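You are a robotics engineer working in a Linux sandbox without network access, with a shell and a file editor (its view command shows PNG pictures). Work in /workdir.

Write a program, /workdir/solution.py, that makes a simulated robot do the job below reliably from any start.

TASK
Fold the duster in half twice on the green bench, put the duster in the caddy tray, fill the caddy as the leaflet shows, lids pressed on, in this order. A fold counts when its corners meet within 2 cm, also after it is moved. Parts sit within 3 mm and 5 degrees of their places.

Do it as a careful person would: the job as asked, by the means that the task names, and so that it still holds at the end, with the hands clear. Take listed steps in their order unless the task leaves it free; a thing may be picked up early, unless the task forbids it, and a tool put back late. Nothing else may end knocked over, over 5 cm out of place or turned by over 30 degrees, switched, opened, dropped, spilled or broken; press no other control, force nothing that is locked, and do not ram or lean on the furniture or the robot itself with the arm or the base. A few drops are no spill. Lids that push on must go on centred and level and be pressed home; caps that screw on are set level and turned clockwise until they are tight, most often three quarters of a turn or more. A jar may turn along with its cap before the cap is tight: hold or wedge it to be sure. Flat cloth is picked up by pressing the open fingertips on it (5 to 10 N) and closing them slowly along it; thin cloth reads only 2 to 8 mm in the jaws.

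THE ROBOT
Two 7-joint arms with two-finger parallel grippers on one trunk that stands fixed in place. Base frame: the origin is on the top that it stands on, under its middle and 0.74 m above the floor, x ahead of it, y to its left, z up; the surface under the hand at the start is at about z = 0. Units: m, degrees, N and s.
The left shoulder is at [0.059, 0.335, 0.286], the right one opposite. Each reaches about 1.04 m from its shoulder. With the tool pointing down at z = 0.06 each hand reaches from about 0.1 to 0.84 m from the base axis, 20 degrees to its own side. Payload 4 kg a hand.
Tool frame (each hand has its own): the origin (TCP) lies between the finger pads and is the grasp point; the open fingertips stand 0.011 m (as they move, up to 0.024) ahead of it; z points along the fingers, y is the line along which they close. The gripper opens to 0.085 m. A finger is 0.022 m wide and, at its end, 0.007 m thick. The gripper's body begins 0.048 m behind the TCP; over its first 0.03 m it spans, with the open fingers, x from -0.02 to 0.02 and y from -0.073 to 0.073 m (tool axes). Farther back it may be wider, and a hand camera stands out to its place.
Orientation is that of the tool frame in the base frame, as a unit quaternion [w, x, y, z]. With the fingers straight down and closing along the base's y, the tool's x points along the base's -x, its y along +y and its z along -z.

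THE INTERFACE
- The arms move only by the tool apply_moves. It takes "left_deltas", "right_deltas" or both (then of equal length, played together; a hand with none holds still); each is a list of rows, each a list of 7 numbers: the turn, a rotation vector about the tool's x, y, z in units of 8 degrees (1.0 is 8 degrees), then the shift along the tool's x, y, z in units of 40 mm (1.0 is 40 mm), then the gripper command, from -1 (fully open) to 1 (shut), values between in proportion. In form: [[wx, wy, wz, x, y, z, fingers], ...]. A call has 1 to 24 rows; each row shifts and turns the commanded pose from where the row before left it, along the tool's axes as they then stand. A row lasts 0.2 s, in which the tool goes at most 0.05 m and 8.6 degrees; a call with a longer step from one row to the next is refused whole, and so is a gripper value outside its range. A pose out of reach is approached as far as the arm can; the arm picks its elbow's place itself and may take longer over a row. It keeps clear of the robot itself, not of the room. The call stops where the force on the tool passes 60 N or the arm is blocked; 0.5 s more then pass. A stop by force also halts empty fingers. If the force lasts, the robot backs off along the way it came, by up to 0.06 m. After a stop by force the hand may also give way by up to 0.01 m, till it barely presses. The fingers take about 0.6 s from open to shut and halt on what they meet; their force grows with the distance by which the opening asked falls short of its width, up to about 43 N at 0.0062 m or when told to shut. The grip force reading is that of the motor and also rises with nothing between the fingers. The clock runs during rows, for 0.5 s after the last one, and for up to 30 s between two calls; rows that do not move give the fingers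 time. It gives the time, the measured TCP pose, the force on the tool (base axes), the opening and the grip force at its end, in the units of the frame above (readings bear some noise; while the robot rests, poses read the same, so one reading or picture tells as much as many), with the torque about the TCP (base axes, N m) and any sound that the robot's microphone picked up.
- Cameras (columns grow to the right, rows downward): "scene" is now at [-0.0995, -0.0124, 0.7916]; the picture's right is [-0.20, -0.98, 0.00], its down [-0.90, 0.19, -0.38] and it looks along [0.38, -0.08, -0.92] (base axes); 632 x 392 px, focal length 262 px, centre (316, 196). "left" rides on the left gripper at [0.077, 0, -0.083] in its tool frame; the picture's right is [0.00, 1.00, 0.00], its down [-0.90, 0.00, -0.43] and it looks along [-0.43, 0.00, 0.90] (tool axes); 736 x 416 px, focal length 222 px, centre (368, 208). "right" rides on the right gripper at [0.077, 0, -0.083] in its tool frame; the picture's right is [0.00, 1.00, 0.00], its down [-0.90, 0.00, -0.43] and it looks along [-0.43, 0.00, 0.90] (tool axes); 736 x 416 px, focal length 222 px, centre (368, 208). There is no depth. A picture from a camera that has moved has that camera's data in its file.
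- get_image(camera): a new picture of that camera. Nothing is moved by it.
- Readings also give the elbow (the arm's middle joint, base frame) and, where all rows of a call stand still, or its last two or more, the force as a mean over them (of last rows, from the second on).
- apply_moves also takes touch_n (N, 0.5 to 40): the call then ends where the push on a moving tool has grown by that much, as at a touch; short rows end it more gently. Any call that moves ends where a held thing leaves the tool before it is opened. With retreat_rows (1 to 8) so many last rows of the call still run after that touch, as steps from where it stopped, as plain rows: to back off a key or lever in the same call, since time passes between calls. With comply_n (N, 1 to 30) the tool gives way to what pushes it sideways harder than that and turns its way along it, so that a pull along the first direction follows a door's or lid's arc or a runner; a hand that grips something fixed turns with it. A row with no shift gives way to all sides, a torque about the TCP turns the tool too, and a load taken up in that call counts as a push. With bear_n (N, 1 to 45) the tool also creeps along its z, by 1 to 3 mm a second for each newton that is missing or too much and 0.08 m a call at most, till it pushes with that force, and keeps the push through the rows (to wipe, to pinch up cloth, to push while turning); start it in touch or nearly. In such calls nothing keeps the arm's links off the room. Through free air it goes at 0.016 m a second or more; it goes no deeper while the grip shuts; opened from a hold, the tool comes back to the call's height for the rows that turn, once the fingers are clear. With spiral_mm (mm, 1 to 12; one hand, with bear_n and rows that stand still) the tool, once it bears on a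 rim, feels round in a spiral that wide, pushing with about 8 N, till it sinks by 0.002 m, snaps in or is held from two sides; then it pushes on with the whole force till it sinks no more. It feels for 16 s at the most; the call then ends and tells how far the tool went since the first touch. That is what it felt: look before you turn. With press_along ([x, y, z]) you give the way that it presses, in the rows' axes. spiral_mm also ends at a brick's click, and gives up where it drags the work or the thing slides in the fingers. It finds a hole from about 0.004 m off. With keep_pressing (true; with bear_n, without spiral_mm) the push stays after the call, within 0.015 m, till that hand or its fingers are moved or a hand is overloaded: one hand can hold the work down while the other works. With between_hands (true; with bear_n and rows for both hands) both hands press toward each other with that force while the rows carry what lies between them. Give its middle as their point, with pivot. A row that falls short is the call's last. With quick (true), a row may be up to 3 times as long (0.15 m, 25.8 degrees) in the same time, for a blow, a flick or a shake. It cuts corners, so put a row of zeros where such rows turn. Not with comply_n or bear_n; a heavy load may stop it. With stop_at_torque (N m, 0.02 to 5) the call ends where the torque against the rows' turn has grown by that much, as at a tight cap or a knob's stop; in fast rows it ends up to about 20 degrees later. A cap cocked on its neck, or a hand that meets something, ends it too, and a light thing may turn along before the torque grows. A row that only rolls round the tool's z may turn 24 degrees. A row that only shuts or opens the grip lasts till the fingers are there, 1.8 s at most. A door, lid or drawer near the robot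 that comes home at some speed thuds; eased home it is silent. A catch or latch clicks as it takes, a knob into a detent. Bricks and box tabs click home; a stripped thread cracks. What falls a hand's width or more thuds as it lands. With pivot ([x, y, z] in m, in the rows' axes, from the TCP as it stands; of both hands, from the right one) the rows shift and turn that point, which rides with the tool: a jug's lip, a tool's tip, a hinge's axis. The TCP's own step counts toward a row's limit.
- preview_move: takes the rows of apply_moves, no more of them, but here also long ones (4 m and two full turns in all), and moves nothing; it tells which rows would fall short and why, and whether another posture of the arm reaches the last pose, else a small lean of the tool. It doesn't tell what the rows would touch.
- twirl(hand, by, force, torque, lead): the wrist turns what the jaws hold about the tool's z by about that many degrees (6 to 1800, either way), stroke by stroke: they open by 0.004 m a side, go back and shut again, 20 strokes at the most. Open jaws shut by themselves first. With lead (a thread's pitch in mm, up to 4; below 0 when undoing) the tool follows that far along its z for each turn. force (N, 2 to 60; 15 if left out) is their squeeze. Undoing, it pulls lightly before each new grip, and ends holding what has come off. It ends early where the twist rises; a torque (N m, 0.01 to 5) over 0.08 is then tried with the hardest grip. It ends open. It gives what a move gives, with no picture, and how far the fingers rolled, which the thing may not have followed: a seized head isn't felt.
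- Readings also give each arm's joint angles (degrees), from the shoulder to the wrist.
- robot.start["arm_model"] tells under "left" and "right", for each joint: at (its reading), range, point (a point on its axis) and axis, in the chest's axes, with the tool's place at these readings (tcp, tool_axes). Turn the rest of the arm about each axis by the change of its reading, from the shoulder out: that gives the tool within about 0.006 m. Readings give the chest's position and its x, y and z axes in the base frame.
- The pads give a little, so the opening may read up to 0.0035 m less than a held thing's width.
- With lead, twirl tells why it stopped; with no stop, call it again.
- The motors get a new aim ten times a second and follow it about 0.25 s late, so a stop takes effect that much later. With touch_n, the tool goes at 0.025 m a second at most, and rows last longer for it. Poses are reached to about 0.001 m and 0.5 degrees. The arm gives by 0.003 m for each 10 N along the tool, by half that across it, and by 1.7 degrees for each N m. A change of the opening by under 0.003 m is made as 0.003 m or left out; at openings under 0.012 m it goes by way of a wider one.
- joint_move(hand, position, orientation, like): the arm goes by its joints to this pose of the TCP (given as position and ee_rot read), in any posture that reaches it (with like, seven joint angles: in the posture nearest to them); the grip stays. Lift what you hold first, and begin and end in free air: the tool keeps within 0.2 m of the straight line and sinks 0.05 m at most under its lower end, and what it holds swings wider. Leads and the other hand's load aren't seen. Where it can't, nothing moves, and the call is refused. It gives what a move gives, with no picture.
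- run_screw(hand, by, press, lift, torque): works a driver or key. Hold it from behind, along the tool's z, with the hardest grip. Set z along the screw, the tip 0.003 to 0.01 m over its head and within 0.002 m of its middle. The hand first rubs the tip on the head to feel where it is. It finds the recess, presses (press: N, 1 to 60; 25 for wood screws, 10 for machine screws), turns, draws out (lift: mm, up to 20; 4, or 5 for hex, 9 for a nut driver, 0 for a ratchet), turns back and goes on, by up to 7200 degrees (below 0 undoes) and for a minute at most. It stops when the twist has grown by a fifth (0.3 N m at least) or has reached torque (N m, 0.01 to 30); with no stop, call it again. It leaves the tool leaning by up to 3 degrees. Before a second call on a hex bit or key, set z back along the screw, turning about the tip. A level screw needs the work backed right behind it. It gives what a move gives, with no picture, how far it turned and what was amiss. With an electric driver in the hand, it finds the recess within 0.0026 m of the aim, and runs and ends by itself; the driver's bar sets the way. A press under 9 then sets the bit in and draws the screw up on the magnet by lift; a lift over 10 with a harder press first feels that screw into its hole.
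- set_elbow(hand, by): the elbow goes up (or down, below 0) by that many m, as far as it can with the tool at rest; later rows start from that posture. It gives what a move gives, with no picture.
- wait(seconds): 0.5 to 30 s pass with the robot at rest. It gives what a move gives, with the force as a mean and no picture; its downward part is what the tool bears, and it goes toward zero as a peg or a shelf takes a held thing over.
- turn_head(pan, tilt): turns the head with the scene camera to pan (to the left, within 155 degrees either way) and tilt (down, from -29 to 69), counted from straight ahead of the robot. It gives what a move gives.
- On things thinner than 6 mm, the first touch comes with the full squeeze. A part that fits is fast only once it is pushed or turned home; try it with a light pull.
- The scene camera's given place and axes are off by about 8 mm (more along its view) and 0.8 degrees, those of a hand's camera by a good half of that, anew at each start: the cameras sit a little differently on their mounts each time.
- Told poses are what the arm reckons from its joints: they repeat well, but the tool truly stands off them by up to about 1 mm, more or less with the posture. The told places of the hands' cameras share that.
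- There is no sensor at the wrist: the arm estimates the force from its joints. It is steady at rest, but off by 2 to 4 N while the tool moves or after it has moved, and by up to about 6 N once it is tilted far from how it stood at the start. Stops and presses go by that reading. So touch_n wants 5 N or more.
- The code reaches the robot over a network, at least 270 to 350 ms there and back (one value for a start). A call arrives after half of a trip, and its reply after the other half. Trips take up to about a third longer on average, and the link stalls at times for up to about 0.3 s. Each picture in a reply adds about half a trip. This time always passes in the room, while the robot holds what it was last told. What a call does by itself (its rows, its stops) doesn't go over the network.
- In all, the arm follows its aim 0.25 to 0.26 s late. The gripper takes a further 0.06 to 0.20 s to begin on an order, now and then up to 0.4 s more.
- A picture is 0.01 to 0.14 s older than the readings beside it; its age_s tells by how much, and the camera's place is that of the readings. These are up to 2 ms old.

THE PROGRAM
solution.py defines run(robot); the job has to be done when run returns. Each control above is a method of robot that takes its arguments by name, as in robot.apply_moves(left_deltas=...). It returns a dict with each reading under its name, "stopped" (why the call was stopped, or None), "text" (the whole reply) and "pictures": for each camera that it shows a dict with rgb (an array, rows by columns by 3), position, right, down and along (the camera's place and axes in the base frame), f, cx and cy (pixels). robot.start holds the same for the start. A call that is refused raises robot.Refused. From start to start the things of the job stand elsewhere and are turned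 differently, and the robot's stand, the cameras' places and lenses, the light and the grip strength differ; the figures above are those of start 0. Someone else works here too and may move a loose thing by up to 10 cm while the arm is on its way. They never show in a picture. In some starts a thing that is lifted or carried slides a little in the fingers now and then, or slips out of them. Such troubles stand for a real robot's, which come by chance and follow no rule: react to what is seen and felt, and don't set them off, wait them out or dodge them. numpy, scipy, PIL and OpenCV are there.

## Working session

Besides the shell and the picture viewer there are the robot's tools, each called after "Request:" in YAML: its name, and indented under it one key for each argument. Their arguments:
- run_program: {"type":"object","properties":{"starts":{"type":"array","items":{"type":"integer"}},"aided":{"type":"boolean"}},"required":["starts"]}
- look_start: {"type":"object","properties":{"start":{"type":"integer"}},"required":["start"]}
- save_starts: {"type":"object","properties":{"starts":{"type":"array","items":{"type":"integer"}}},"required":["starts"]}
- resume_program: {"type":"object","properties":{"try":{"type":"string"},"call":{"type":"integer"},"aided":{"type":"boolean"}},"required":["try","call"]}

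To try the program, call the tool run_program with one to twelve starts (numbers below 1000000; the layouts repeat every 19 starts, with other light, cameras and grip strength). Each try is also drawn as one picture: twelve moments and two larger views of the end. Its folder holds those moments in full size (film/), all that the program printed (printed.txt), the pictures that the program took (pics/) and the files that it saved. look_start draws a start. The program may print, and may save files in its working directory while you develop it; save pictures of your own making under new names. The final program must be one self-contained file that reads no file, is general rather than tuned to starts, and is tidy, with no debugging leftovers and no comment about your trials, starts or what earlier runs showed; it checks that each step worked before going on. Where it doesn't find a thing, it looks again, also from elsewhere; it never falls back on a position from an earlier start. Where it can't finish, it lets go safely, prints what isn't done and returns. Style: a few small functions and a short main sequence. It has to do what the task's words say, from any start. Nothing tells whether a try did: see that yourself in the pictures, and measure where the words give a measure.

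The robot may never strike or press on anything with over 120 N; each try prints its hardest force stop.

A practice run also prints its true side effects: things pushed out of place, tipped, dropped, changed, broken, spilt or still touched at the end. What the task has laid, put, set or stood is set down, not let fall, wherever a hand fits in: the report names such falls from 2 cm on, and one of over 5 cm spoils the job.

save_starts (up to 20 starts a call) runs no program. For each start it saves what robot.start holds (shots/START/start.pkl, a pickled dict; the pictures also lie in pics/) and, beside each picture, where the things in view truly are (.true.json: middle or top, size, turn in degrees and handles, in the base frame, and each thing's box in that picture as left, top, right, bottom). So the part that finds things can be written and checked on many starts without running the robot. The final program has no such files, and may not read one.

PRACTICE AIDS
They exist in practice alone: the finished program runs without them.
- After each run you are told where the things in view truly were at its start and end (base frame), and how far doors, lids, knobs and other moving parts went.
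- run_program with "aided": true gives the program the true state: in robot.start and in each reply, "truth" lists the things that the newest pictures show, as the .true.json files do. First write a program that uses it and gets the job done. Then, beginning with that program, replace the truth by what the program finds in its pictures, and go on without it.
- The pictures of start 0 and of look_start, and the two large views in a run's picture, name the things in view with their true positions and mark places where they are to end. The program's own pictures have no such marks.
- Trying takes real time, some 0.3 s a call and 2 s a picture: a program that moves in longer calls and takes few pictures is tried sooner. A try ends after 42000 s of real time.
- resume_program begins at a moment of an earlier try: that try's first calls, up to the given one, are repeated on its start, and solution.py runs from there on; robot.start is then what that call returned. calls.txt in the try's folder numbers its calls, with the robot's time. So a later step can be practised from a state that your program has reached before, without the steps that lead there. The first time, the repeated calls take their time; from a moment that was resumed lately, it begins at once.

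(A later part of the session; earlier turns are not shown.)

```bash
cd /workdir && for s in 5 12; do echo "== $s"; dev/lg.sh 022 $s 140 | grep -E "VIEW|TROUBLE|END|CRASH|pinched [0-9]+ \[\(|call|hung|no room" | head -11; done; python3 dev/t_views.py 022 5,12 0:5 5; python3 -c "
import cv2; im=cv2.imread('v/a.png'); cv2.imwrite('v/a.png',cv2.resize(im,None,fx=.75,fy=.75,interpolation=cv2.INTER_AREA))"
```

```text
== 5
VIEW 31 t 85 L None [415,486] [150,152,119,155] bl [5,15,8,16] w 28 hem 23 open 0.25 3-2 2-43
VIEW 45 t 110 L None [497,429] [245,211,313,152] bl [0,19,4,23] w 19 hem 6 open 0.53 0h3 3-55 2-43 1-37 1-88
  call 53 stopped in row 12 (right hand): the held thing left the tool
TROUBLE stopped in row 12 (right hand): the held thing left the tool
VIEW 63 t 148 L None [496,435] [241,213,293,159] bl [1,35,6,22] w 22 hem 6 open 0.54 0h3 3-55 2-44 1-40
  pinched 71 [(0.0084,5),(0.0036,6)]
    hung 0.154 0.208 -1 76 [[27,-225,212],[-14,-36,227],[-17,-23,51],[16,-237,75]]
  call 82 stopped in row 4 (left hand): the held thing left the tool
TROUBLE stopped in row 4 (left hand): the held thing left the tool
VIEW 92 t 218 L None [393,441] [243,241,252,192] bl [4,15,7,4] w 14 hem 6 open 0.61 0-17 3h1 2-45 1-44
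  pinched 100 [(0.0043,1),(0.0052,0)]
== 12
VIEW 31 t 78 L None [399,493] [32,189,203,150] bl [2,2,49,13] w 20 hem 52 open 0.21 3-2 2-34
VIEW 46 t 106 L None [538,414] [201,191,192,245] bl [2,19,6,28] w 22 hem 42 open 0.42 0h3 3h1 1-28
  pinched 55 [(0.0089,6),(0.0043,9)]
    hung 0.150 0.244 -1 59 [[20,-245,227],[-15,4,227],[-18,14,48],[35,-244,52]]
  call 65 stopped in row 3 (left hand): the held thing left the tool
TROUBLE stopped in row 3 (left hand): the held thing left the tool
VIEW 75 t 174 L None [425,440] [264,284,270,260] bl [1,4,8,4] w 18 hem 5 open 0.84 off [5,33,25,3] z[1,1,1,2]
  pinched 83 [(0.0059,1),(0.0051,0)]
    hung 0.235 0.244 1 87 [[22,-254,53],[11,-7,61],[41,22,271],[53,-236,257]]
VIEW 99 t 233 L None [537,459] [267,262,270,218] bl [5,0,4,8] w 14 hem 7 open 0.75 0h1 3h1 2h7 1-32
  no room
```

View /workdir/v/a.png

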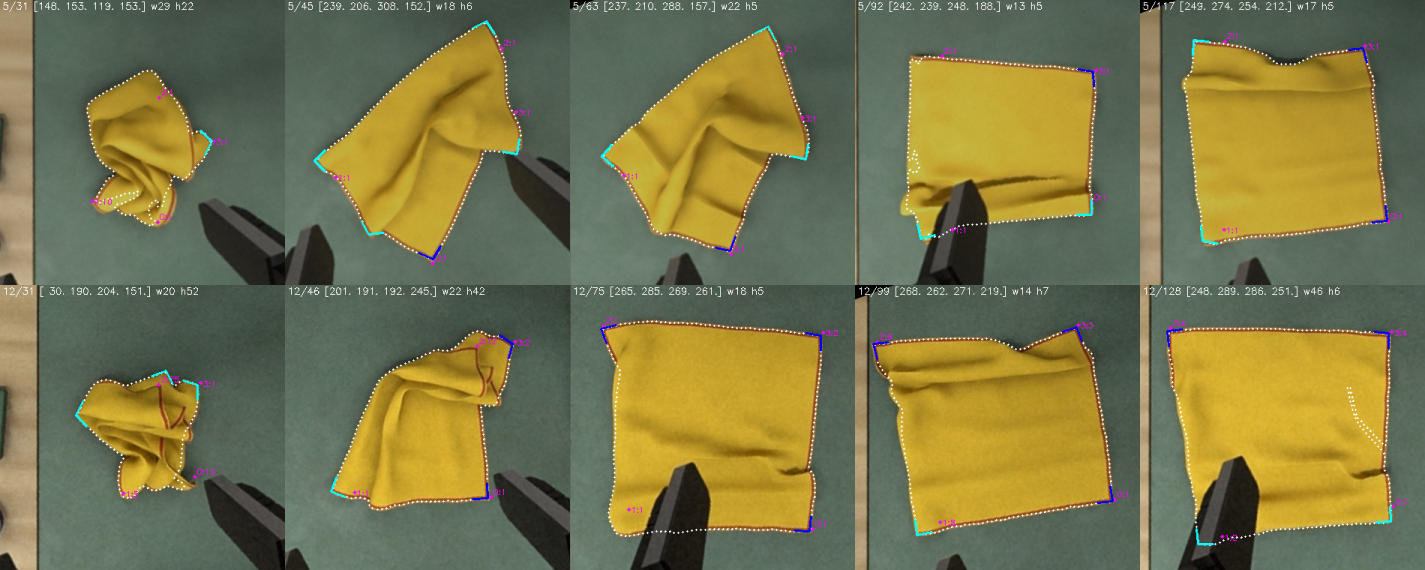

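```bash
cd /workdir && python3 - <<'E'
p='src/80_cloth_see.py'; s=open(p).read()
s=s[:s.index('    def flat_from')]+'''    def folds(self):
        """The outward normals of the outline wherever it shows no hem, one for each millimetre."""
        normals = np.cross(unit(np.roll(self.outline, -4, axis=0) - np.roll(self.outline, 4, axis=0)), Z)
        hem = np.max([self.at(self.any_hem, self.outline - inset * normals) for inset in np.arange(-0.002, 0.008, 0.001)], axis=0)
        return normals[hem < 0.2]

    def flat_from(self, edge, sides):
        """Whether a whole edge lies flat, and the sides that leave it in these directions do so to beyond their middles."""
        along, inward, steps = unit(edge[1] - edge[0]), unit(sides.sum(axis=0)), np.linspace(0, 1, 60)[:, None]

        def rim(image, inset):
            a, b = edge + inset * (inward + [along, -along])
            return self.at(image, np.concatenate([a + 0.165 * steps * sides[0], b + 0.165 * steps * sides[1], a + steps * (b - a)]))

        hem = np.max([rim(self.any_hem, inset) for inset in np.arange(-0.003, 0.009, 0.001)], axis=0)
        return (abs(norm(edge[1] - edge[0]) - SIDE) < 0.012 and np.abs(angle_between(sides, along) - 90).max() < 7
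                and rim(self.mask, 0.008).min() > 0.5 > rim(self.mask, -0.008).max() and np.mean(hem > 0.2) > 0.92)
'''
s=s.replace("ndimage.binary_fill_holes(found[0])","ndimage.binary_fill_holes(grown(grown(found[0], 4), -4))").replace("SIDE = 0.29\n","SIDE = 0.292\n")
open(p,'w').write(s)

p='src/85_cloth.py'; s=open(p).read()
a=s.index('def draw_out'); b=s.index('def stretch')
s=s[:a]+'''def draw_out(rig, view):
    """Draw the duster along by a corner, away from where it is tucked under, which rolls that out."""
    moves, folds = [], view.folds()
    for goal in (beside(rig, x, y) for x in (0.28, 0.4, 0.52, 0.65) for y in (0.25, 0.35, 0.56)):
        furthest = view.corner_towards(unit(level(goal - view.middle)))
        for corner, worth in [(c, 1 + 0.6 * c.hemmed) for c in view.corners] + [(furthest, 0.6)]:
            way = level(goal - corner.point)
            if norm(way) > 0.07 and angle_between(way, corner.point - view.middle) < 55:
                moves.append((worth * min(norm(way), 0.24) * (50 + np.maximum(-folds @ unit(way), 0).sum()), corner, goal))
    for _, corner, goal in sorted(moves, key=lambda move: -move[0]):
        with suppress(NoRoom):
            log('  drag', mm(corner.point[:2] - beside(rig, 0, 0)[:2]), mm(goal[:2] - beside(rig, 0, 0)[:2]))
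            return drag_along(rig, view, corner.point + 0.014 * unit(corner.sides.sum(axis=0)), goal)
    raise Trouble("the duster is out of reach")


def neighbours(view, hems):
    """Pairs of corners, for the left and the right hand, that seem to end one edge and show so many hems; the handiest first."""
    pairs = []
    for left, right in itertools.permutations(view.corners, 2):
        line, shown = left.point - right.point, sum((left.hemmed, right.hemmed))
        (a, a_in), (b, b_in) = left.sides_by(-line), right.sides_by(line)
        if (0.13 < norm(line) < 0.31 and -10 < bearing(line) < 150 and max(angle_between([a, -b], -line)) < 40 and a_in @ b_in > 0
                and shown >= hems):
            pairs.append((abs(bearing(line) - 90) / 50 - 0.2 * a_in[0] - shown - 3 * norm(line), left, right))
    return [pair[1:] for pair in sorted(pairs, key=lambda pair: pair[0])]


'''+s[b:]
a=s.index('def smooth_out'); b=s.index('def spread')
s=s[:a]+s[b:]
s=s.replace("square=height < 0.03 and way[0] < 0, twist=180","twist=180")
s=s.replace("(0.24, 0.06), (0.28, 0.045), (0.272, 0.025), (0.258, 0.008), (0.323, 0.014))","(0.27, 0.035), (0.315, 0.012))")
s=s.replace("down(span)[:-1]","down(span)").replace("    smooth_out(rig, *down(span)[-2:])\n    return start + (0.17 + flap) * way","    release(rig, HANDS)\n    return start + 0.195 * way")
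s=s.replace("    cnote(rig, 'laid', HANDS)\n    release(rig, HANDS)\n    return start","    release(rig, HANDS)\n    return start")
a=s.index('def halve'); b=s.index('def stow')
s=s[:a]+'''def halve(rig, view, ends, way):
    """Fold the duster in half: pick it up by both ends of its middle line, and lay it down on its side, moving this way."""
    middle, line = ends.mean(axis=0), (ends[0] - ends[1]) - 0.04 * unit(ends[0] - ends[1])
    end = beside(rig, 0.47, 0.415) + 0.095 * way if way[1] else beside(rig, 0.36, 0.37)
    across = np.abs(np.cross(way, Z))
    down = trail(rig, end, way, norm(line) * across, 0.128, P['drag'])
    start = end - 0.19 * way
    up = [abreast(rig, middle, 0.03, line), abreast(rig, (middle + start) / 2, 0.17, line),
          abreast(rig, start, 0.17, norm(line) * unit(unit(line) + across)), down[0]]
    pinch(rig, view, abreast(rig, middle, 0, line, square=True), up + down, 0.045)
    look(rig, 'right')
    carry(rig, up)
    cnote(rig, 'hung', HANDS)
    carry(rig, down[1:], 0.08)
    if way[0] and P['stow'] == 'keep':
        cnote(rig, 'kept', HANDS)
        rig.jaws(dict.fromkeys(HANDS, 0.014), 3)
        rig.robot.wait(seconds=1)
        rig.jaws(dict.fromkeys(HANDS, 0), 3)
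        log('  regrip', [rig.width(h) for h in HANDS])
        down = trail(rig, apply(rig.room.caddy, (-0.062, 0.079, 0)), -X, norm(line) * Y, 0.128, 0.035, 0.02)
        carry(rig, [abreast(rig, end + x * X, z, norm(line) * Y) for x, z in ((0, 0.03), (0.04, 0.2))] + [abreast(rig, apply(rig.room.caddy, (0.07, 0.079, 0)), 0.2, norm(line) * Y), down[0]])
        cnote(rig, 'hung', HANDS)
        carry(rig, down[1:], 0.08)
        end = apply(rig.room.caddy, (-0.06, 0.079, 0))
    release(rig, HANDS)
    return end - 0.06 * way


def first_fold(view):
    """The ends of the line for the first fold and the way to lay it, if one half lies flat; that half is to end on top."""
    halves = [(view.quad[edge], unit(view.quad[other] - view.quad[edge]), way) for edge, other, way in (([2, 3], [1, 0], Y), ([1, 0], [2, 3], -Y))]
    for edge, sides, way in sorted(halves, key=lambda half: np.abs(half[1] @ unit(half[0][1] - half[0][0])).max()):
        if view.flat_from(edge, sides):
            return edge + (SIDE / 2 + P['bias']) * sides, way * P['top']
    return None


def second_fold(view):
    """The ends of the line for the second fold, and the way to lay it."""
    quad = np.roll(view.quad, 1 if view.size[0] > view.size[1] else 0, axis=0)
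    return (quad[[1, 0]] + quad[[2, 3]]) / 2, -X


'''+s[b:]
s=s.replace('''def loosen(rig, view):
    """Get the duster to lie more open than it does."""
    for pair in neighbours(view):''','''def loosen(rig, view, hems):
    """Get the duster to lie more open than it does."""
    for pair in neighbours(view, hems):''')
a=s.index('def layers_of')
s=s[:a]+'''def layers_of(view):
    """2 or 4 if the duster lies neatly folded once or twice; else None."""
    if view.waviness < 0.012 and view.hem_depth() < 0.025:
        for layers, sizes in ((2, (1, 1, 2, 2)), (4, (1, 1, 1, 1))):
            if np.abs(np.sort(view.size) - np.multiply(sizes, SIDE / 2) - 0.003).max() < 0.02:
                return layers
    return None


def do_duster(rig, middle):
    """Spread the duster, fold it twice and put it in the tray, each time going by how it is seen to lie."""
    for attempt in range(10):
        try:
            view = overview(rig, middle)
            middle, layers = view.middle, layers_of(view)
            vnote(rig, view, layers)
            if middle[1] < rig.room.board[1, 3] + 0.18:
                return
            elif layers == 4:
                middle = stow(rig, view)
            elif layers == 2:
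                middle = halve(rig, view, *second_fold(view))
            elif fold := first_fold(view):
                middle = halve(rig, view, *fold)
            elif rig.folded:
                return
            else:
                middle = loosen(rig, view, 1 if attempt % 4 == 3 else 2)
            rig.folded = layers in (2, 4)
        except Trouble as trouble:
            log('TROUBLE', trouble)
            put_down(rig)
    raise Trouble("the duster is not folded and in the tray")
'''
s=s.replace("P = dict(pull=0.65, flap=0.055, iron=8,","P = dict(flap=0.045, top=1,")
s=s.replace('''    rig.play(dict.fromkeys(grips, np.c_[np.zeros((len(fingers), 6)), fingers]), bear_n=8)
''','''    rig.play(dict.fromkeys(grips, np.c_[np.zeros((len(fingers), 6)), fingers]), bear_n=8)
''')
s=s.replace('''def release(rig, hands, sweep=0 * X):
    """Open the fingers, stroke the pinched edge out flat, and lift them off."""
    rig.jaws(dict.fromkeys(hands, 0.025), 4)
    rig.glide({h: [shifted(rig.tool(h), by) for by in (sweep, 1.2 * sweep + 0.02 * Z, 0.07 * Z)] for h in hands}, 0.06)''','''def release(rig, hands):
    """Open the fingers a little and lift them off."""
    rig.jaws(dict.fromkeys(hands, 0.025), 4)
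    rig.glide({h: [shifted(rig.tool(h), 0.07 * Z)] for h in hands}, 0.06)''')
open(p,'w').write(s)
p='dev/t_dry.py'; s=open(p).read()
s=s.replace("wrap('halve',lambda r,v,l:S.update(poly=rect(.47,.38,.288,.144,0) if l==1 else","wrap('halve',lambda r,v,e,w:S.update(poly=rect(.47,.415+.035*w[1],.288,.144,0) if w[1] else")
s=s.replace("ns['neighbours']=lambda v:[p for p in nb(v)","ns['neighbours']=lambda v,h:[p for p in nb(v,h)").replace("rect(.415,.455,.25,.288) if S['n']==1","rect(.445,.455,.24,.288) if S['n']==1")
open(p,'w').write(s)
E
for s in 0 1 2 4; do python3 dev/t_dry.py $s > /tmp/d$s.txt 2>&1 & done; wait; for s in 0 1 2 4; do grep -vE "agree|VIEW" /tmp/d$s.txt | cut -c1-150 | head -16; done
cat > dev/t_drag.py <<'E'
import sys; sys.path.insert(0,'/workdir/dev')
from t_top import *
import re
ns['mm']=lambda a:np.round(np.array(a)*1000).astype(int).tolist(); ns['log']=lambda *a:None
for s in sys.argv[2].split(','):
    run=f'runs/{sys.argv[1]}_start{s}'; r=Rec(ns,run); txt=open(run+'/log.txt').read()
    m=re.search(r'calibrate left (\[.*?\])',txt); v=np.array(eval(m[1]))/1000
    r.rig.mount['left']=(np.eye(4),nudge(v[3:])); c=level(r.true('care caddy')[0]['centre']); r.rig.room=Room(pose(c),pose(c)); o=s
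    for n in [int(m) for m in re.findall(r'VIEW (\d+)',txt)][:4 if s in('5','12') else 1]:
        I=[i for i,x in enumerate(r.shots) if x['cam']=='left' and x['call']<=n][-2:]
        P=[r.pic(i) for i in I]; d=[t for t in r.shots[I[-1]]['truth'] if t['name']=='duster'][0]; V=TopView(P,d['centre']); C=np.array(d['own_corners'])
        ns['drag_along']=lambda rig,view,spot,goal:f" | {n}: corner {norm(C-spot).argmin()} {norm(C-spot).min()*1000:.0f} {ns['mm'](spot[:2]-[0,c[1]])}->{ns['mm'](goal[:2]-[0,c[1]])} folds {len(V.folds())}/{len(V.outline)}"
        o+=draw_out(r.rig,V)
    print(o)
E
python3 dev/t_drag.py 022 0,1,2,3,4,5,6,8,9,10,11,12
```

```text
start 0 [ 0.415 -0.107  0.   ]
  t 26.83871229012341
[    1]   drag [350,437] [520,250]
   draw_out 14 s, cpu 0.2
[    2]   pinched 29 [(0.002, 9), (0.002, 11)]
   spread 37 s, cpu 1.8
[    4]   pinched 46 [(0.002, 3), (0.002, 3)]
   halve 33 s, cpu 1.3
[    5]   pinched 62 [(0.002, 6), (0.002, 15)]
   halve 32 s, cpu 0.9
[    6]   pinched 78 [(0.002, 18), (0.002, 6)]
   stow 37 s, cpu 0.9
  t 239.23021089667793
start 1 [ 0.365 -0.157  0.   ]
  t 27.39581389660082
[    1]   drag [376,428] [520,250]
   draw_out 14 s, cpu 0.1
[    2]   pinched 31 [(0.002, 8), (0.002, 10)]
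   spread 39 s, cpu 1.7
[    4]   pinched 48 [(0.002, 3), (0.002, 3)]
   halve 33 s, cpu 1.3
[    6]   pinched 64 [(0.002, 6), (0.002, 6)]
   halve 33 s, cpu 1.0
[    7]   pinched 80 [(0.002, 1), (0.002, 7)]
   stow 38 s, cpu 0.9
  t 243.16562328030105
start 2 [ 0.415 -0.207  0.   ]
  t 26.88723372633047
[    1]   drag [455,450] [650,250]
   draw_out 15 s, cpu 0.2
[    2]   pinched 30 [(0.002, 8), (0.002, 11)]
   spread 39 s, cpu 1.8
[    4]   pinched 47 [(0.002, 3), (0.002, 3)]
   halve 34 s, cpu 1.2
[    5]   pinched 63 [(0.002, 6), (0.002, 6)]
   halve 33 s, cpu 0.7
[    6]   pinched 79 [(0.002, 6), (0.002, 6)]
   stow 37 s, cpu 0.9
  t 243.91327342149881
start 4 [ 0.415 -0.157  0.   ]
  t 32.6264826477303
[    1]   drag [458,440] [650,250]
[    2]   HERE left [22.0, -7.0, 30.0, 126.0, 9.0, 46.0, -17.0] clear 0.1438 room 0.1438 14 [0.2898, 0.3756, 0.5491] own 0.189 slack 16.2
[    2]   HERE right [-4.0, 27.0, -54.0, 106.0, 25.0, 60.0, -1.0] clear 0.0982 room 0.0982 11 [0.3325, -0.188, 0.5604] own 0.2578 slack 36.4
[    2]   frame 0 [0.446, 0.2895, 0.0795] n 47 clear 0.055 slack 26.0757 room 0.055 21 other 0.2458 17 46 [0.446, 0.2895, 0.3053] [0.4087, -0.0282, 0.
[    2]   frame 1 [0.446, 0.2895, 0.0295] n 46 clear 0.005 slack 25.3232 room 0.005 21 other 0.2445 15 46 [0.446, 0.2895, 0.3111] [0.4087, -0.0282, 0.
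[    2]   frame 2 [0.6485, 0.1064, 0.0214] n 45 clear -0.0037 slack 4.7797 room -0.0037 35 other 0.2696 19 33 [0.6377, 0.1993, 0.1633] [0.4261, -0.038
[    2]   drag [372,410] [520,250]
   draw_out 15 s, cpu 1.0
[    3]   pinched 31 [(0.002, 8), (0.002, 11)]
   spread 36 s, cpu 1.7
[    5]   pinched 48 [(0.002, 3), (0.002, 3)]
   halve 32 s, cpu 1.3
[    6]   pinched 64 [(0.002, 6), (0.002, 6)]
   halve 33 s, cpu 1.0
0 | 32: corner 3 18 [403, 451]->[650, 250] folds 317/610
1 | 29: corner 3 14 [433, 438]->[650, 250] folds 266/585
2 | 29: corner 3 15 [444, 443]->[650, 250] folds 321/653
3 | 33: corner 3 15 [393, 456]->[650, 250] folds 325/623
4 | 34: corner 3 16 [426, 422]->[650, 250] folds 284/598
5 | 31: corner 3 13 [414, 405]->[280, 250] folds 372/681 | 45: corner 0 17 [352, 425]->[280, 350] folds 343/909 | 63: corner 0 16 [360, 416]->[280, 350] folds 315/885 | 92: corner 3 14 [480, 320]->[650, 250] folds 467/920
6 | 32: corner 3 16 [416, 457]->[650, 250] folds 352/671
8 | 31: corner 3 16 [349, 457]->[520, 250] folds 274/620
9 | 34: corner 3 17 [440, 463]->[650, 250] folds 301/573
10 | 30: corner 3 16 [467, 435]->[650, 250] folds 287/591
11 | 31: corner 3 16 [388, 401]->[520, 250] folds 313/616
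12 | 31: corner 3 13 [448, 430]->[650, 250] folds 324/580 | 46: corner 0 16 [454, 343]->[280, 250] folds 279/802 | 75: corner 3 14 [538, 306]->[650, 250] folds 225/1093 | 99: corner 0 15 [449, 317]->[280, 250] folds 242/1045
```

```bash
cd /workdir && ls src dev runs | head -150 && wc -l src/*.py
```

```text
dev:
base0.py
build.sh
cloth_notes.py
crops.py
devlib.py
dups.py
ed.py
exp1.py
exp10.py
exp11.py
exp2.py
exp3.py
exp4.py
exp5.py
exp6.py
exp7.py
exp8.py
exp9.py
exp_base.py
g.py
kin0.py
lg.sh
m.py
mont.py
off.py
old_85_flip.py
old_85_v2.py
rec.py
t_any.py
t_cal.py
t_close.py
t_col.py
t_drag.py
t_dry.py
t_exp10.py
t_exp2.py
t_exp3.py
t_exp5.py
t_flat.py
t_layout.py
t_parts.py
t_plan.py
t_rims.py
t_shape.py
t_top.py
t_track.py
t_views.py
truth_tab.py
why.py

runs:
002_start0
003_start0
004_start0
005_start0
005_start1
005_start16
005_start5
006_start0
007_start2
008_start0
008_start1
008_start5
009_start0
009_start1
009_start5
010_start0
010_start1
010_start5
010_start9
011_start5
012_start0
012_start1
012_start2
012_start3
012_start5
012_start9
013_start0
013_start1
013_start10
013_start13
013_start15
013_start16
013_start3
013_start5
013_start6
013_start8
014_start0
014_start6
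015_start20
015_start21
015_start23
015_start26
015_start27
015_start28
015_start30
015_start31
015_start33
015_start34
015_start36
015_start37
016_start0
016_start1
016_start10
016_start2
016_start3
016_start5
016_start7
016_start9
017_start0
018_start0
019_start7
020_start0
020_start1
020_start10
020_start11
020_start12
020_start2
020_start3
020_start4
020_start5
020_start6
020_start8
020_start9
021_start0
021_start1
021_start10
021_start11
021_start12
021_start2
021_start3
021_start4
021_start5
021_start6
021_start8
021_start9
022_start0
022_start1
022_start10
022_start11
022_start12
022_start2
022_start3
022_start4
022_start5
022_start6
022_start8
022_start9

  115 src/10_geom.py
  117 src/20_arm.py
  247 src/30_rig.py
  122 src/40_see.py
  141 src/45_shape.py
   82 src/50_caddy.py
  156 src/55_parts.py
  134 src/60_plan.py
  152 src/70_fill.py
  133 src/80_cloth_see.py
  284 src/85_cloth.py
 1683 total
```

```bash
cd /workdir && cat src/85_cloth.py
```

```text
# ---------------------------------------------------------------- handling the duster

P = dict(flap=0.045, top=1, stow='ridge', stow_inset=0.009, stow_open=0.035, drag=0.06, bias=0.0)


def beside(rig, x, y):
    """A place on the bench: x ahead of the robot, y to the left of the caddy's middle."""
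    return np.array([x, rig.room.board[1, 3] + y, 0])


def stand_back(rig, y=0.05):
    rig.travel("right", pose(apply(rig.room.board, (-0.04, y, 0.2)), downward(-120)))


def overview(rig, middle):
    """Look at the whole duster from two places above it."""
    stand_back(rig, min(0.05, middle[1] - rig.room.board[1, 3] - 0.33))
    rig.jaws({"left": FULL_OPEN})
    for _ in range(3):
        spots = [level(middle, 0.25) + (-0.025, y, 0) for y in (-0.06, 0.06)]
        pictures = []
        for spot in sorted(spots, key=lambda spot: norm(spot - rig.tool("left")[:3, 3])):
            rig.travel("left", pose(np.maximum(spot, (0.3, -1, 0)), downward(200, -15)))
            pictures.append(look(rig, "left"))
        view = TopView(pictures, middle)
        if view.whole:
            return view
        middle = view.middle
    raise Trouble("the duster is partly hidden")


def holding(rig, tips, yaws, leans=(0, 0), square=False):
    """Poses that put the shut fingertips of the left hand, or of both, on these points."""
    poses, shortfall = rig.stance(*(dict(zip(HANDS, column)) for column in (tips, yaws, leans)), square)
    if shortfall > 0.015:
        raise NoRoom("the hands have no room there")
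    return poses


def abreast(rig, middle, height, line, square=False, twist=None):
    """Poses for both hands at the ends of a line from the right one to the left one. Close together, both cameras stand outside."""
    tips = level(middle, height) + np.outer([0.5, -0.5], line)
    twist = twist or 180 * (norm(line) > 0.125)
    return holding(rig, tips, bearing(line) + np.array([180, twist]), (3, -3) if twist else (6, 6), square)


def tips_of(rig, hands=HANDS):
    return np.array([apply(rig.tool(h), Z * fingertip(0)) for h in hands])


def carry(rig, stances, speed=0.1):
    """Move through these poses, and make sure that the cloth is still held."""
    rig.glide({h: [s[h] for s in stances] for h in stances[0]}, speed)
    if min(rig.width(h) for h in stances[0]) < 0.0008:
        raise Trouble("the duster is not in the fingers")


def come_down(rig, view, grips, onward, opening):
    """Bring the fingertips down on the cloth, unless it has moved since it was seen."""
    low = {h: shifted(f, Z * (0.004 + 0.011 * abs(f[2, 0]))) for h, f in grips.items()}
    rig.jaws(dict.fromkeys(grips, opening))
    rig.line_up({h: [shifted(low[h], 0.05 * Z), low[h], *(s[h] for s in onward)] for h in grips})
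    close = TopView([look(rig, "left")], apply(grips["left"], Z * fingertip(0)), 0.04)
    log('  agree', round(np.mean((view.at(view.mask, close.points(np.argwhere(close.seen))) > 0.5) == close.mask[close.seen]), 2))
    if np.mean((view.at(view.mask, close.points(np.argwhere(close.seen))) > 0.5) == close.mask[close.seen]) < 0.75:
        raise Trouble("the duster has moved")
    rig.glide({h: [low[h]] for h in grips}, 0.08)


def pinch(rig, view, grips, onward, opening):
    """Press the open fingertips on the cloth and close them slowly along it."""
    come_down(rig, view, grips, onward, opening)
    start = rig.command("left")
    fingers = np.r_[np.full(3, start), np.linspace(start, 1, round(opening / 0.0045)), 1]
    rig.opening.update(dict.fromkeys(grips, 0))
    rig.play(dict.fromkeys(grips, np.c_[np.zeros((len(fingers), 6)), fingers]), bear_n=8)
    log('  pinched', rig.robot.n, [(rig.width(h), round(angle_between(rig.tool(h)[:3, 2], -Z))) for h in grips])
    cnote(rig, 'pinched', grips)
    if min(rig.width(h) for h in grips) < 0.0008:
        raise Trouble("the fingers closed on nothing")


def release(rig, hands):
    """Open the fingers a little and lift them off."""
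    rig.jaws(dict.fromkeys(hands, 0.025), 4)
    rig.glide({h: [shifted(rig.tool(h), 0.07 * Z)] for h in hands}, 0.06)


def drag_along(rig, view, spot, goal):
    """Press the shut fingertips on the cloth and draw it along the bench."""
    yaw = (bearing(spot - view.middle) - 35) % 180 + 125
    start, end = (holding(rig, [level(p, 0.001)], [yaw]) for p in (spot, goal))
    come_down(rig, view, start, [end], 0)
    rig.play({"left": [[0] * 6 + [1]] * 6}, bear_n=8)
    rig.glide({"left": [end["left"]]}, 0.09, bear_n=8)
    cnote(rig, 'slid', ['left'])
    rig.glide({"left": [shifted(rig.tool("left"), 0.07 * Z)]}, 0.08)
    return level(goal) + 0.13 * unit(level(view.middle - goal))


def draw_out(rig, view):
    """Draw the duster along by a corner, away from where it is tucked under, which rolls that out."""
    moves, folds = [], view.folds()
    for goal in (beside(rig, x, y) for x in (0.28, 0.4, 0.52, 0.65) for y in (0.25, 0.35, 0.56)):
        furthest = view.corner_towards(unit(level(goal - view.middle)))
        for corner, worth in [(c, 1 + 0.6 * c.hemmed) for c in view.corners] + [(furthest, 0.6)]:
            way = level(goal - corner.point)
            if norm(way) > 0.07 and angle_between(way, corner.point - view.middle) < 55:
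                moves.append((worth * min(norm(way), 0.24) * (50 + np.maximum(-folds @ unit(way), 0).sum()), corner, goal))
    for _, corner, goal in sorted(moves, key=lambda move: -move[0]):
        with suppress(NoRoom):
            log('  drag', mm(corner.point[:2] - beside(rig, 0, 0)[:2]), mm(goal[:2] - beside(rig, 0, 0)[:2]))
            return drag_along(rig, view, corner.point + 0.014 * unit(corner.sides.sum(axis=0)), goal)
    raise Trouble("the duster is out of reach")


def neighbours(view, hems):
    """Pairs of corners, for the left and the right hand, that seem to end one edge and show so many hems; the handiest first."""
    pairs = []
    for left, right in itertools.permutations(view.corners, 2):
        line, shown = left.point - right.point, sum((left.hemmed, right.hemmed))
        (a, a_in), (b, b_in) = left.sides_by(-line), right.sides_by(line)
        if (0.13 < norm(line) < 0.31 and -10 < bearing(line) < 150 and max(angle_between([a, -b], -line)) < 40 and a_in @ b_in > 0
                and shown >= hems):
            pairs.append((abs(bearing(line) - 90) / 50 - 0.2 * a_in[0] - shown - 3 * norm(line), left, right))
    return [pair[1:] for pair in sorted(pairs, key=lambda pair: pair[0])]


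def stretch(rig, held, widest):
    """Part the hands until the cloth between them is taut; gives a span that is just short of that."""
    if not rig.glide({h: [frame] for h, frame in held(widest).items()}, 0.02, touch_n=7):
        return widest
    span = norm(np.subtract(*tips_of(rig))) - 0.008
    carry(rig, [held(span)])
    return span


def spread(rig, view, left, right):
    """Hang the duster up by two corners and lay it out flat. A pinch leaves a crease, so it is made well inside the edge."""
    line, flap = left.point - right.point, P['flap']
    sides = np.array([left.sides_by(-line), right.sides_by(line)])
    tips = np.array([level(left.point), level(right.point)]) + 0.02 * sides[:, 0] + flap * sides[:, 1]
    yaws = [bearing(line) + (bearing(side) - bearing(line) + 90) % 180 + 90 for side in sides[:, 0]]
    way = heading(5) * np.sign(np.cross(line, sides[:, 1].sum(axis=0))[2])
    start, length, first = beside(rig, 0.475, 0.455) - 0.17 * way, SIDE - flap - 0.015, max(norm(tips[0] - tips[1]), 0.15)

    def held(span, gone=0, height=length + 0.05):
        return abreast(rig, start + gone * way, height, span * heading(95), twist=180)

    def down(span):
        path = ((0.005, length + 0.01), (0.04, length - 0.015), (0.08, length - 0.045), (0.27, 0.035), (0.315, 0.012))
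        return [held(span, *point) for point in path]

    up = [holding(rig, tips + 0.04 * Z, yaws), abreast(rig, (tips.mean(axis=0) + start) / 2, 0.19, first * unit(unit(line) + Y), twist=180), held(first)]
    pinch(rig, view, holding(rig, tips, yaws, square=True), [*up, held(0.244), *down(0.244)], 0.045)
    carry(rig, up, 0.12)
    span = stretch(rig, held, 0.244) if first < 0.235 else 0.244
    cnote(rig, f'hung {first:.3f} {span:.3f} {way[0]:.0f}', HANDS)
    carry(rig, down(span))
    release(rig, HANDS)
    return start + 0.195 * way


def trail(rig, end, way, line, length, drag, floor=0.0):
    """Poses that lay hanging cloth down by its upper edge, dragging it so that all its layers stay taut."""
    path = ((0, length + 0.02), (0.01, length), (0.04, length - 0.015), (0.07, length - 0.04), (length + drag - 0.04, 0.03), (length + drag, 0.007))
    return [abreast(rig, end + (gone - length - drag) * way, floor + height, line) for gone, height in path]


def halve(rig, view, ends, way):
    """Fold the duster in half: pick it up by both ends of its middle line, and lay it down on its side, moving this way."""
    middle, line = ends.mean(axis=0), (ends[0] - ends[1]) - 0.04 * unit(ends[0] - ends[1])
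    end = beside(rig, 0.47, 0.415) + 0.095 * way if way[1] else beside(rig, 0.36, 0.37)
    across = np.abs(np.cross(way, Z))
    down = trail(rig, end, way, norm(line) * across, 0.128, P['drag'])
    start = end - 0.19 * way
    up = [abreast(rig, middle, 0.03, line), abreast(rig, (middle + start) / 2, 0.17, line),
          abreast(rig, start, 0.17, norm(line) * unit(unit(line) + across)), down[0]]
    pinch(rig, view, abreast(rig, middle, 0, line, square=True), up + down, 0.045)
    look(rig, 'right')
    carry(rig, up)
    cnote(rig, 'hung', HANDS)
    carry(rig, down[1:], 0.08)
    if way[0] and P['stow'] == 'keep':
        cnote(rig, 'kept', HANDS)
        rig.jaws(dict.fromkeys(HANDS, 0.014), 3)
        rig.robot.wait(seconds=1)
        rig.jaws(dict.fromkeys(HANDS, 0), 3)
        log('  regrip', [rig.width(h) for h in HANDS])
        down = trail(rig, apply(rig.room.caddy, (-0.062, 0.079, 0)), -X, norm(line) * Y, 0.128, 0.035, 0.02)
        carry(rig, [abreast(rig, end + x * X, z, norm(line) * Y) for x, z in ((0, 0.03), (0.04, 0.2))] + [abreast(rig, apply(rig.room.caddy, (0.07, 0.079, 0)), 0.2, norm(line) * Y), down[0]])
        cnote(rig, 'hung', HANDS)
        carry(rig, down[1:], 0.08)
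        end = apply(rig.room.caddy, (-0.06, 0.079, 0))
    release(rig, HANDS)
    return end - 0.06 * way


def first_fold(view):
    """The ends of the line for the first fold and the way to lay it, if one half lies flat; that half is to end on top."""
    halves = [(view.quad[edge], unit(view.quad[other] - view.quad[edge]), way) for edge, other, way in (([2, 3], [1, 0], Y), ([1, 0], [2, 3], -Y))]
    for edge, sides, way in sorted(halves, key=lambda half: np.abs(half[1] @ unit(half[0][1] - half[0][0])).max()):
        if view.flat_from(edge, sides):
            return edge + (SIDE / 2 + P['bias']) * sides, way * P['top']
    return None


def second_fold(view):
    """The ends of the line for the second fold, and the way to lay it."""
    quad = np.roll(view.quad, 1 if view.size[0] > view.size[1] else 0, axis=0)
    return (quad[[1, 0]] + quad[[2, 3]]) / 2, -X


def stow(rig, view):
    """Carry the folded duster by its last fold and lay it in the tray."""
    left, right = view.quad[[1, 0]]
    inward = unit(level(view.middle) - (left + right) / 2)
    middle, line = (left + right) / 2 + P['stow_inset'] * inward, left - right - 0.042 * unit(left - right)
    end = level(apply(rig.room.caddy, (-0.062, 0.079, 0)))
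    down = trail(rig, end, -X, norm(line) * Y, 0.128, 0.035, 0.02)
    up = [abreast(rig, middle, 0.03, line), abreast(rig, middle + 0.04 * inward, 0.19, line), abreast(rig, end + 0.13 * X, 0.2, norm(line) * Y), down[0]]
    pinch(rig, view, abreast(rig, middle, 0, line, square=True), up + down, P['stow_open'])
    look(rig, 'right')
    carry(rig, up)
    cnote(rig, 'hung', HANDS)
    carry(rig, down[1:], 0.08)
    release(rig, HANDS)
    return apply(rig.room.caddy, (0, 0.079, 0))


def loosen(rig, view, hems):
    """Get the duster to lie more open than it does."""
    for pair in neighbours(view, hems):
        with suppress(NoRoom):
            return spread(rig, view, *pair)
        log('  no room')
    return draw_out(rig, view)


def put_down(rig):
    """Lower whatever the fingers still hold, and let go of it."""
    hands = [h for h in HANDS if rig.opening[h] == 0]
    with suppress(Trouble):
        if hands and tips_of(rig, hands)[:, 2].min() > 0.02:
            rig.glide({h: [shifted(rig.tool(h), (0.02 - tips_of(rig, [h])[0, 2]) * Z)] for h in hands}, 0.06)
    for hand in HANDS:
        let_go(rig, hand)


def layers_of(view):
    """2 or 4 if the duster lies neatly folded once or twice; else None."""
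    if view.waviness < 0.012 and view.hem_depth() < 0.025:
        for layers, sizes in ((2, (1, 1, 2, 2)), (4, (1, 1, 1, 1))):
            if np.abs(np.sort(view.size) - np.multiply(sizes, SIDE / 2) - 0.003).max() < 0.02:
                return layers
    return None


def do_duster(rig, middle):
    """Spread the duster, fold it twice and put it in the tray, each time going by how it is seen to lie."""
    for attempt in range(10):
        try:
            view = overview(rig, middle)
            middle, layers = view.middle, layers_of(view)
            vnote(rig, view, layers)
            if middle[1] < rig.room.board[1, 3] + 0.18:
                return
            elif layers == 4:
                middle = stow(rig, view)
            elif layers == 2:
                middle = halve(rig, view, *second_fold(view))
            elif fold := first_fold(view):
                middle = halve(rig, view, *fold)
            elif rig.folded:
                return
            else:
                middle = loosen(rig, view, 1 if attempt % 4 == 3 else 2)
            rig.folded = layers in (2, 4)
        except Trouble as trouble:
            log('TROUBLE', trouble)
            put_down(rig)
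    raise Trouble("the duster is not folded and in the tray")
```

```bash
cd /workdir && cat src/80_cloth_see.py
```

```text
# ---------------------------------------------------------------- seeing the duster

SIDE = 0.292
CELL = 0.001


@dataclass
class Corner:
    """A corner of the duster's outline, with the directions of the two sides that leave it."""
    point: np.ndarray
    sides: np.ndarray
    hemmed: bool = False

    def sides_by(self, direction):
        """Its sides, first the one that runs more nearly in this direction."""
        return self.sides[np.argsort(-self.sides @ direction)]


class TopView:
    """The duster seen from straight above. What is not at the given height shifts between pictures and drops out."""

    def __init__(self, pictures, middle, reach=0.3, height=0.002):
        steps = np.arange(-reach, reach, CELL)
        self.origin = level(middle, height) - [reach, reach, 0]
        grid = level(middle, height) + np.stack(np.meshgrid(steps, steps, [0], indexing="ij"), -1)[:, :, 0]
        pixels = [p.project(grid) for p in pictures]
        seen = np.array([p.free[p.cells(px)] > 0 for p, px in zip(pictures, pixels)])
        rgb = np.array([sample(cv2.GaussianBlur(p.rgb, (0, 0), 0.5), px) for p, px in zip(pictures, pixels)])
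        warmth = np.where(seen, (rgb[..., 0] + 0.04) / (rgb[..., 2] + 0.04), 9).min(axis=0)
        beside = ndimage.minimum_filter(cv2.blur(warmth, (5, 5)), 13)
        warm = (warmth > np.minimum(1.0 + 0.8 * beside, 2.7)) & grown(grown(warmth > 2.7, -2), 7) & seen.any(axis=0)
        red = rgb @ np.float32([1.67, -2.4, 1.15]) / (rgb[..., 0] + 0.15)    # nothing for any mix of yellow and green
        found = blobs(grown(grown(warm, -1), 1), 600)
        if not found:
            raise Trouble("the duster is not in view")
        self.mask = ndimage.binary_fill_holes(grown(grown(found[0], 4), -4))
        self.whole = np.pad(seen.any(axis=0)[3:-3, 3:-3], 3)[grown(self.mask, 3)].all()
        self.seen = seen.any(axis=0)
        self.flat_hem = np.where(seen, red, 1).min(axis=0)
        self.any_hem = np.where(seen, red, 0).max(axis=0)
        self.middle = self.points(np.argwhere(self.mask)).mean(axis=0)
        self.area = self.mask.sum() * CELL ** 2
        ring = max(cv2.findContours(self.mask.astype(np.uint8), cv2.RETR_EXTERNAL, cv2.CHAIN_APPROX_NONE)[0], key=len)
        ring = ndimage.gaussian_filter1d(self.points(ring[:, 0, ::-1]), 1.5, axis=0, mode="wrap")
        run = np.r_[0, np.cumsum(norm(np.diff(ring, axis=0)))]
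        self.outline = np.transpose([np.interp(np.arange(0, run[-1], CELL), run, column) for column in ring.T])

    def points(self, cells):
        return self.origin + np.c_[cells * CELL, np.zeros(len(cells))]

    def at(self, image, points):
        return sample(image, (points - self.origin)[..., 1::-1] / CELL)

    def corner(self, i, near, far):
        """Where the outline's stretches from near to far cells before and after its point i meet."""
        ends = self.outline[(i + np.array([[near, far], [-near, -far]])) % len(self.outline)]
        sides = unit(ends[:, 1] - ends[:, 0])
        along = np.linalg.lstsq(sides.T * [1, -1], ends[1, 0] - ends[0, 0], rcond=None)[0]
        return Corner(ends[0, 0] + along[0] * sides[0], sides)

    def corner_towards(self, direction):
        return self.corner(np.argmax(self.outline @ direction), 14, 45)

    @cached_property
    def corners(self):
        """The outline's right-angled corners. A hemmed one is a true corner of the cloth that lies flat on the bench."""
        steps = unit(self.outline - np.roll(self.outline, 12, axis=0))
        bend = np.cross(steps, np.roll(steps, -12, axis=0))[:, 2]
        corners = []
        for i in np.flatnonzero((bend > 0.75) & (bend == ndimage.maximum_filter1d(bend, 25, mode="wrap"))):
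            corner = self.corner(i, 5, 19)
            along, depth = np.meshgrid(np.arange(0.005, 0.02, 0.002), np.arange(0.001, 0.006, 0.001))
            hem = [self.at(self.flat_hem, corner.point + along[..., None] * a + depth[..., None] * b).max(axis=0).mean()
                   for a, b in (corner.sides, corner.sides[::-1])]
            if abs(angle_between(*corner.sides) - 95) < 18 and norm(corner.point - self.outline[i]) < 0.006:
                corners.append(replace(corner, hemmed=min(hem) > max(0.22, 0.65 * max(hem))))
        return corners

    @cached_property
    def quad(self):
        """Where four straight sides fitted to the outline meet: near right, near left, far left and far right."""
        centre, _, angle = cv2.minAreaRect(np.float32(self.outline[:, :2] / CELL))
        local = ((self.outline - level(centre) * CELL) @ turn(Z, (angle + 45) % 90 - 45))[:, :2]
        local /= local.max(axis=0)
        lines = []
        for k, sign in ((1, -1), (0, -1), (1, 1), (0, 1)):
            side = self.outline[(sign * local[:, k] > np.abs(local[:, 1 - k])) & (np.abs(local[:, 1 - k]) < 0.85)]
            dx, dy, x, y = cv2.fitLine(np.float32(side[:, :2] / CELL), cv2.DIST_HUBER, 0, 0.01, 0.01).ravel()
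            lines.append(np.cross((x, y, 1), (dx, dy, 0)))
        meetings = np.cross(lines, np.roll(lines, -1, axis=0))
        return meetings / meetings[:, 2:] * [CELL, CELL, 0]

    @property
    def size(self):
        """The lengths of the near, left, far and right side."""
        return norm(np.roll(self.quad, -1, axis=0) - self.quad)

    @property
    def blunt(self):
        """How much each corner falls short of the straight sides."""
        return norm(self.outline[:, None, :2] - self.quad[:, :2]).min(axis=0)

    @property
    def waviness(self):
        """How far the outline strays from the straight sides, away from the corners."""
        ends = np.roll(self.quad, -1, axis=0)
        off = np.abs(np.cross(unit(ends - self.quad), self.outline[:, None] - ends)[..., 2]).min(axis=1)
        return off[norm(self.outline[:, None] - self.quad).min(axis=1) > 0.03].max(initial=0)

    def hem_depth(self):
        """How far inside the outline a hem lies at most."""
        depth = ndimage.distance_transform_edt(self.mask)[self.any_hem > 0.25]
        return np.sort(np.r_[np.zeros(20), depth])[-20] * CELL

    def folds(self):
        """The outward normals of the outline wherever it shows no hem, one for each millimetre."""
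        normals = np.cross(unit(np.roll(self.outline, -4, axis=0) - np.roll(self.outline, 4, axis=0)), Z)
        hem = np.max([self.at(self.any_hem, self.outline - inset * normals) for inset in np.arange(-0.002, 0.008, 0.001)], axis=0)
        return normals[hem < 0.2]

    def flat_from(self, edge, sides):
        """Whether a whole edge lies flat, and the sides that leave it in these directions do so to beyond their middles."""
        along, inward, steps = unit(edge[1] - edge[0]), unit(sides.sum(axis=0)), np.linspace(0, 1, 60)[:, None]

        def rim(image, inset):
            a, b = edge + inset * (inward + [along, -along])
            return self.at(image, np.concatenate([a + 0.165 * steps * sides[0], b + 0.165 * steps * sides[1], a + steps * (b - a)]))

        hem = np.max([rim(self.any_hem, inset) for inset in np.arange(-0.003, 0.009, 0.001)], axis=0)
        return (abs(norm(edge[1] - edge[0]) - SIDE) < 0.012 and np.abs(angle_between(sides, along) - 90).max() < 7
                and rim(self.mask, 0.008).min() > 0.5 > rim(self.mask, -0.008).max() and np.mean(hem > 0.2) > 0.92)
```

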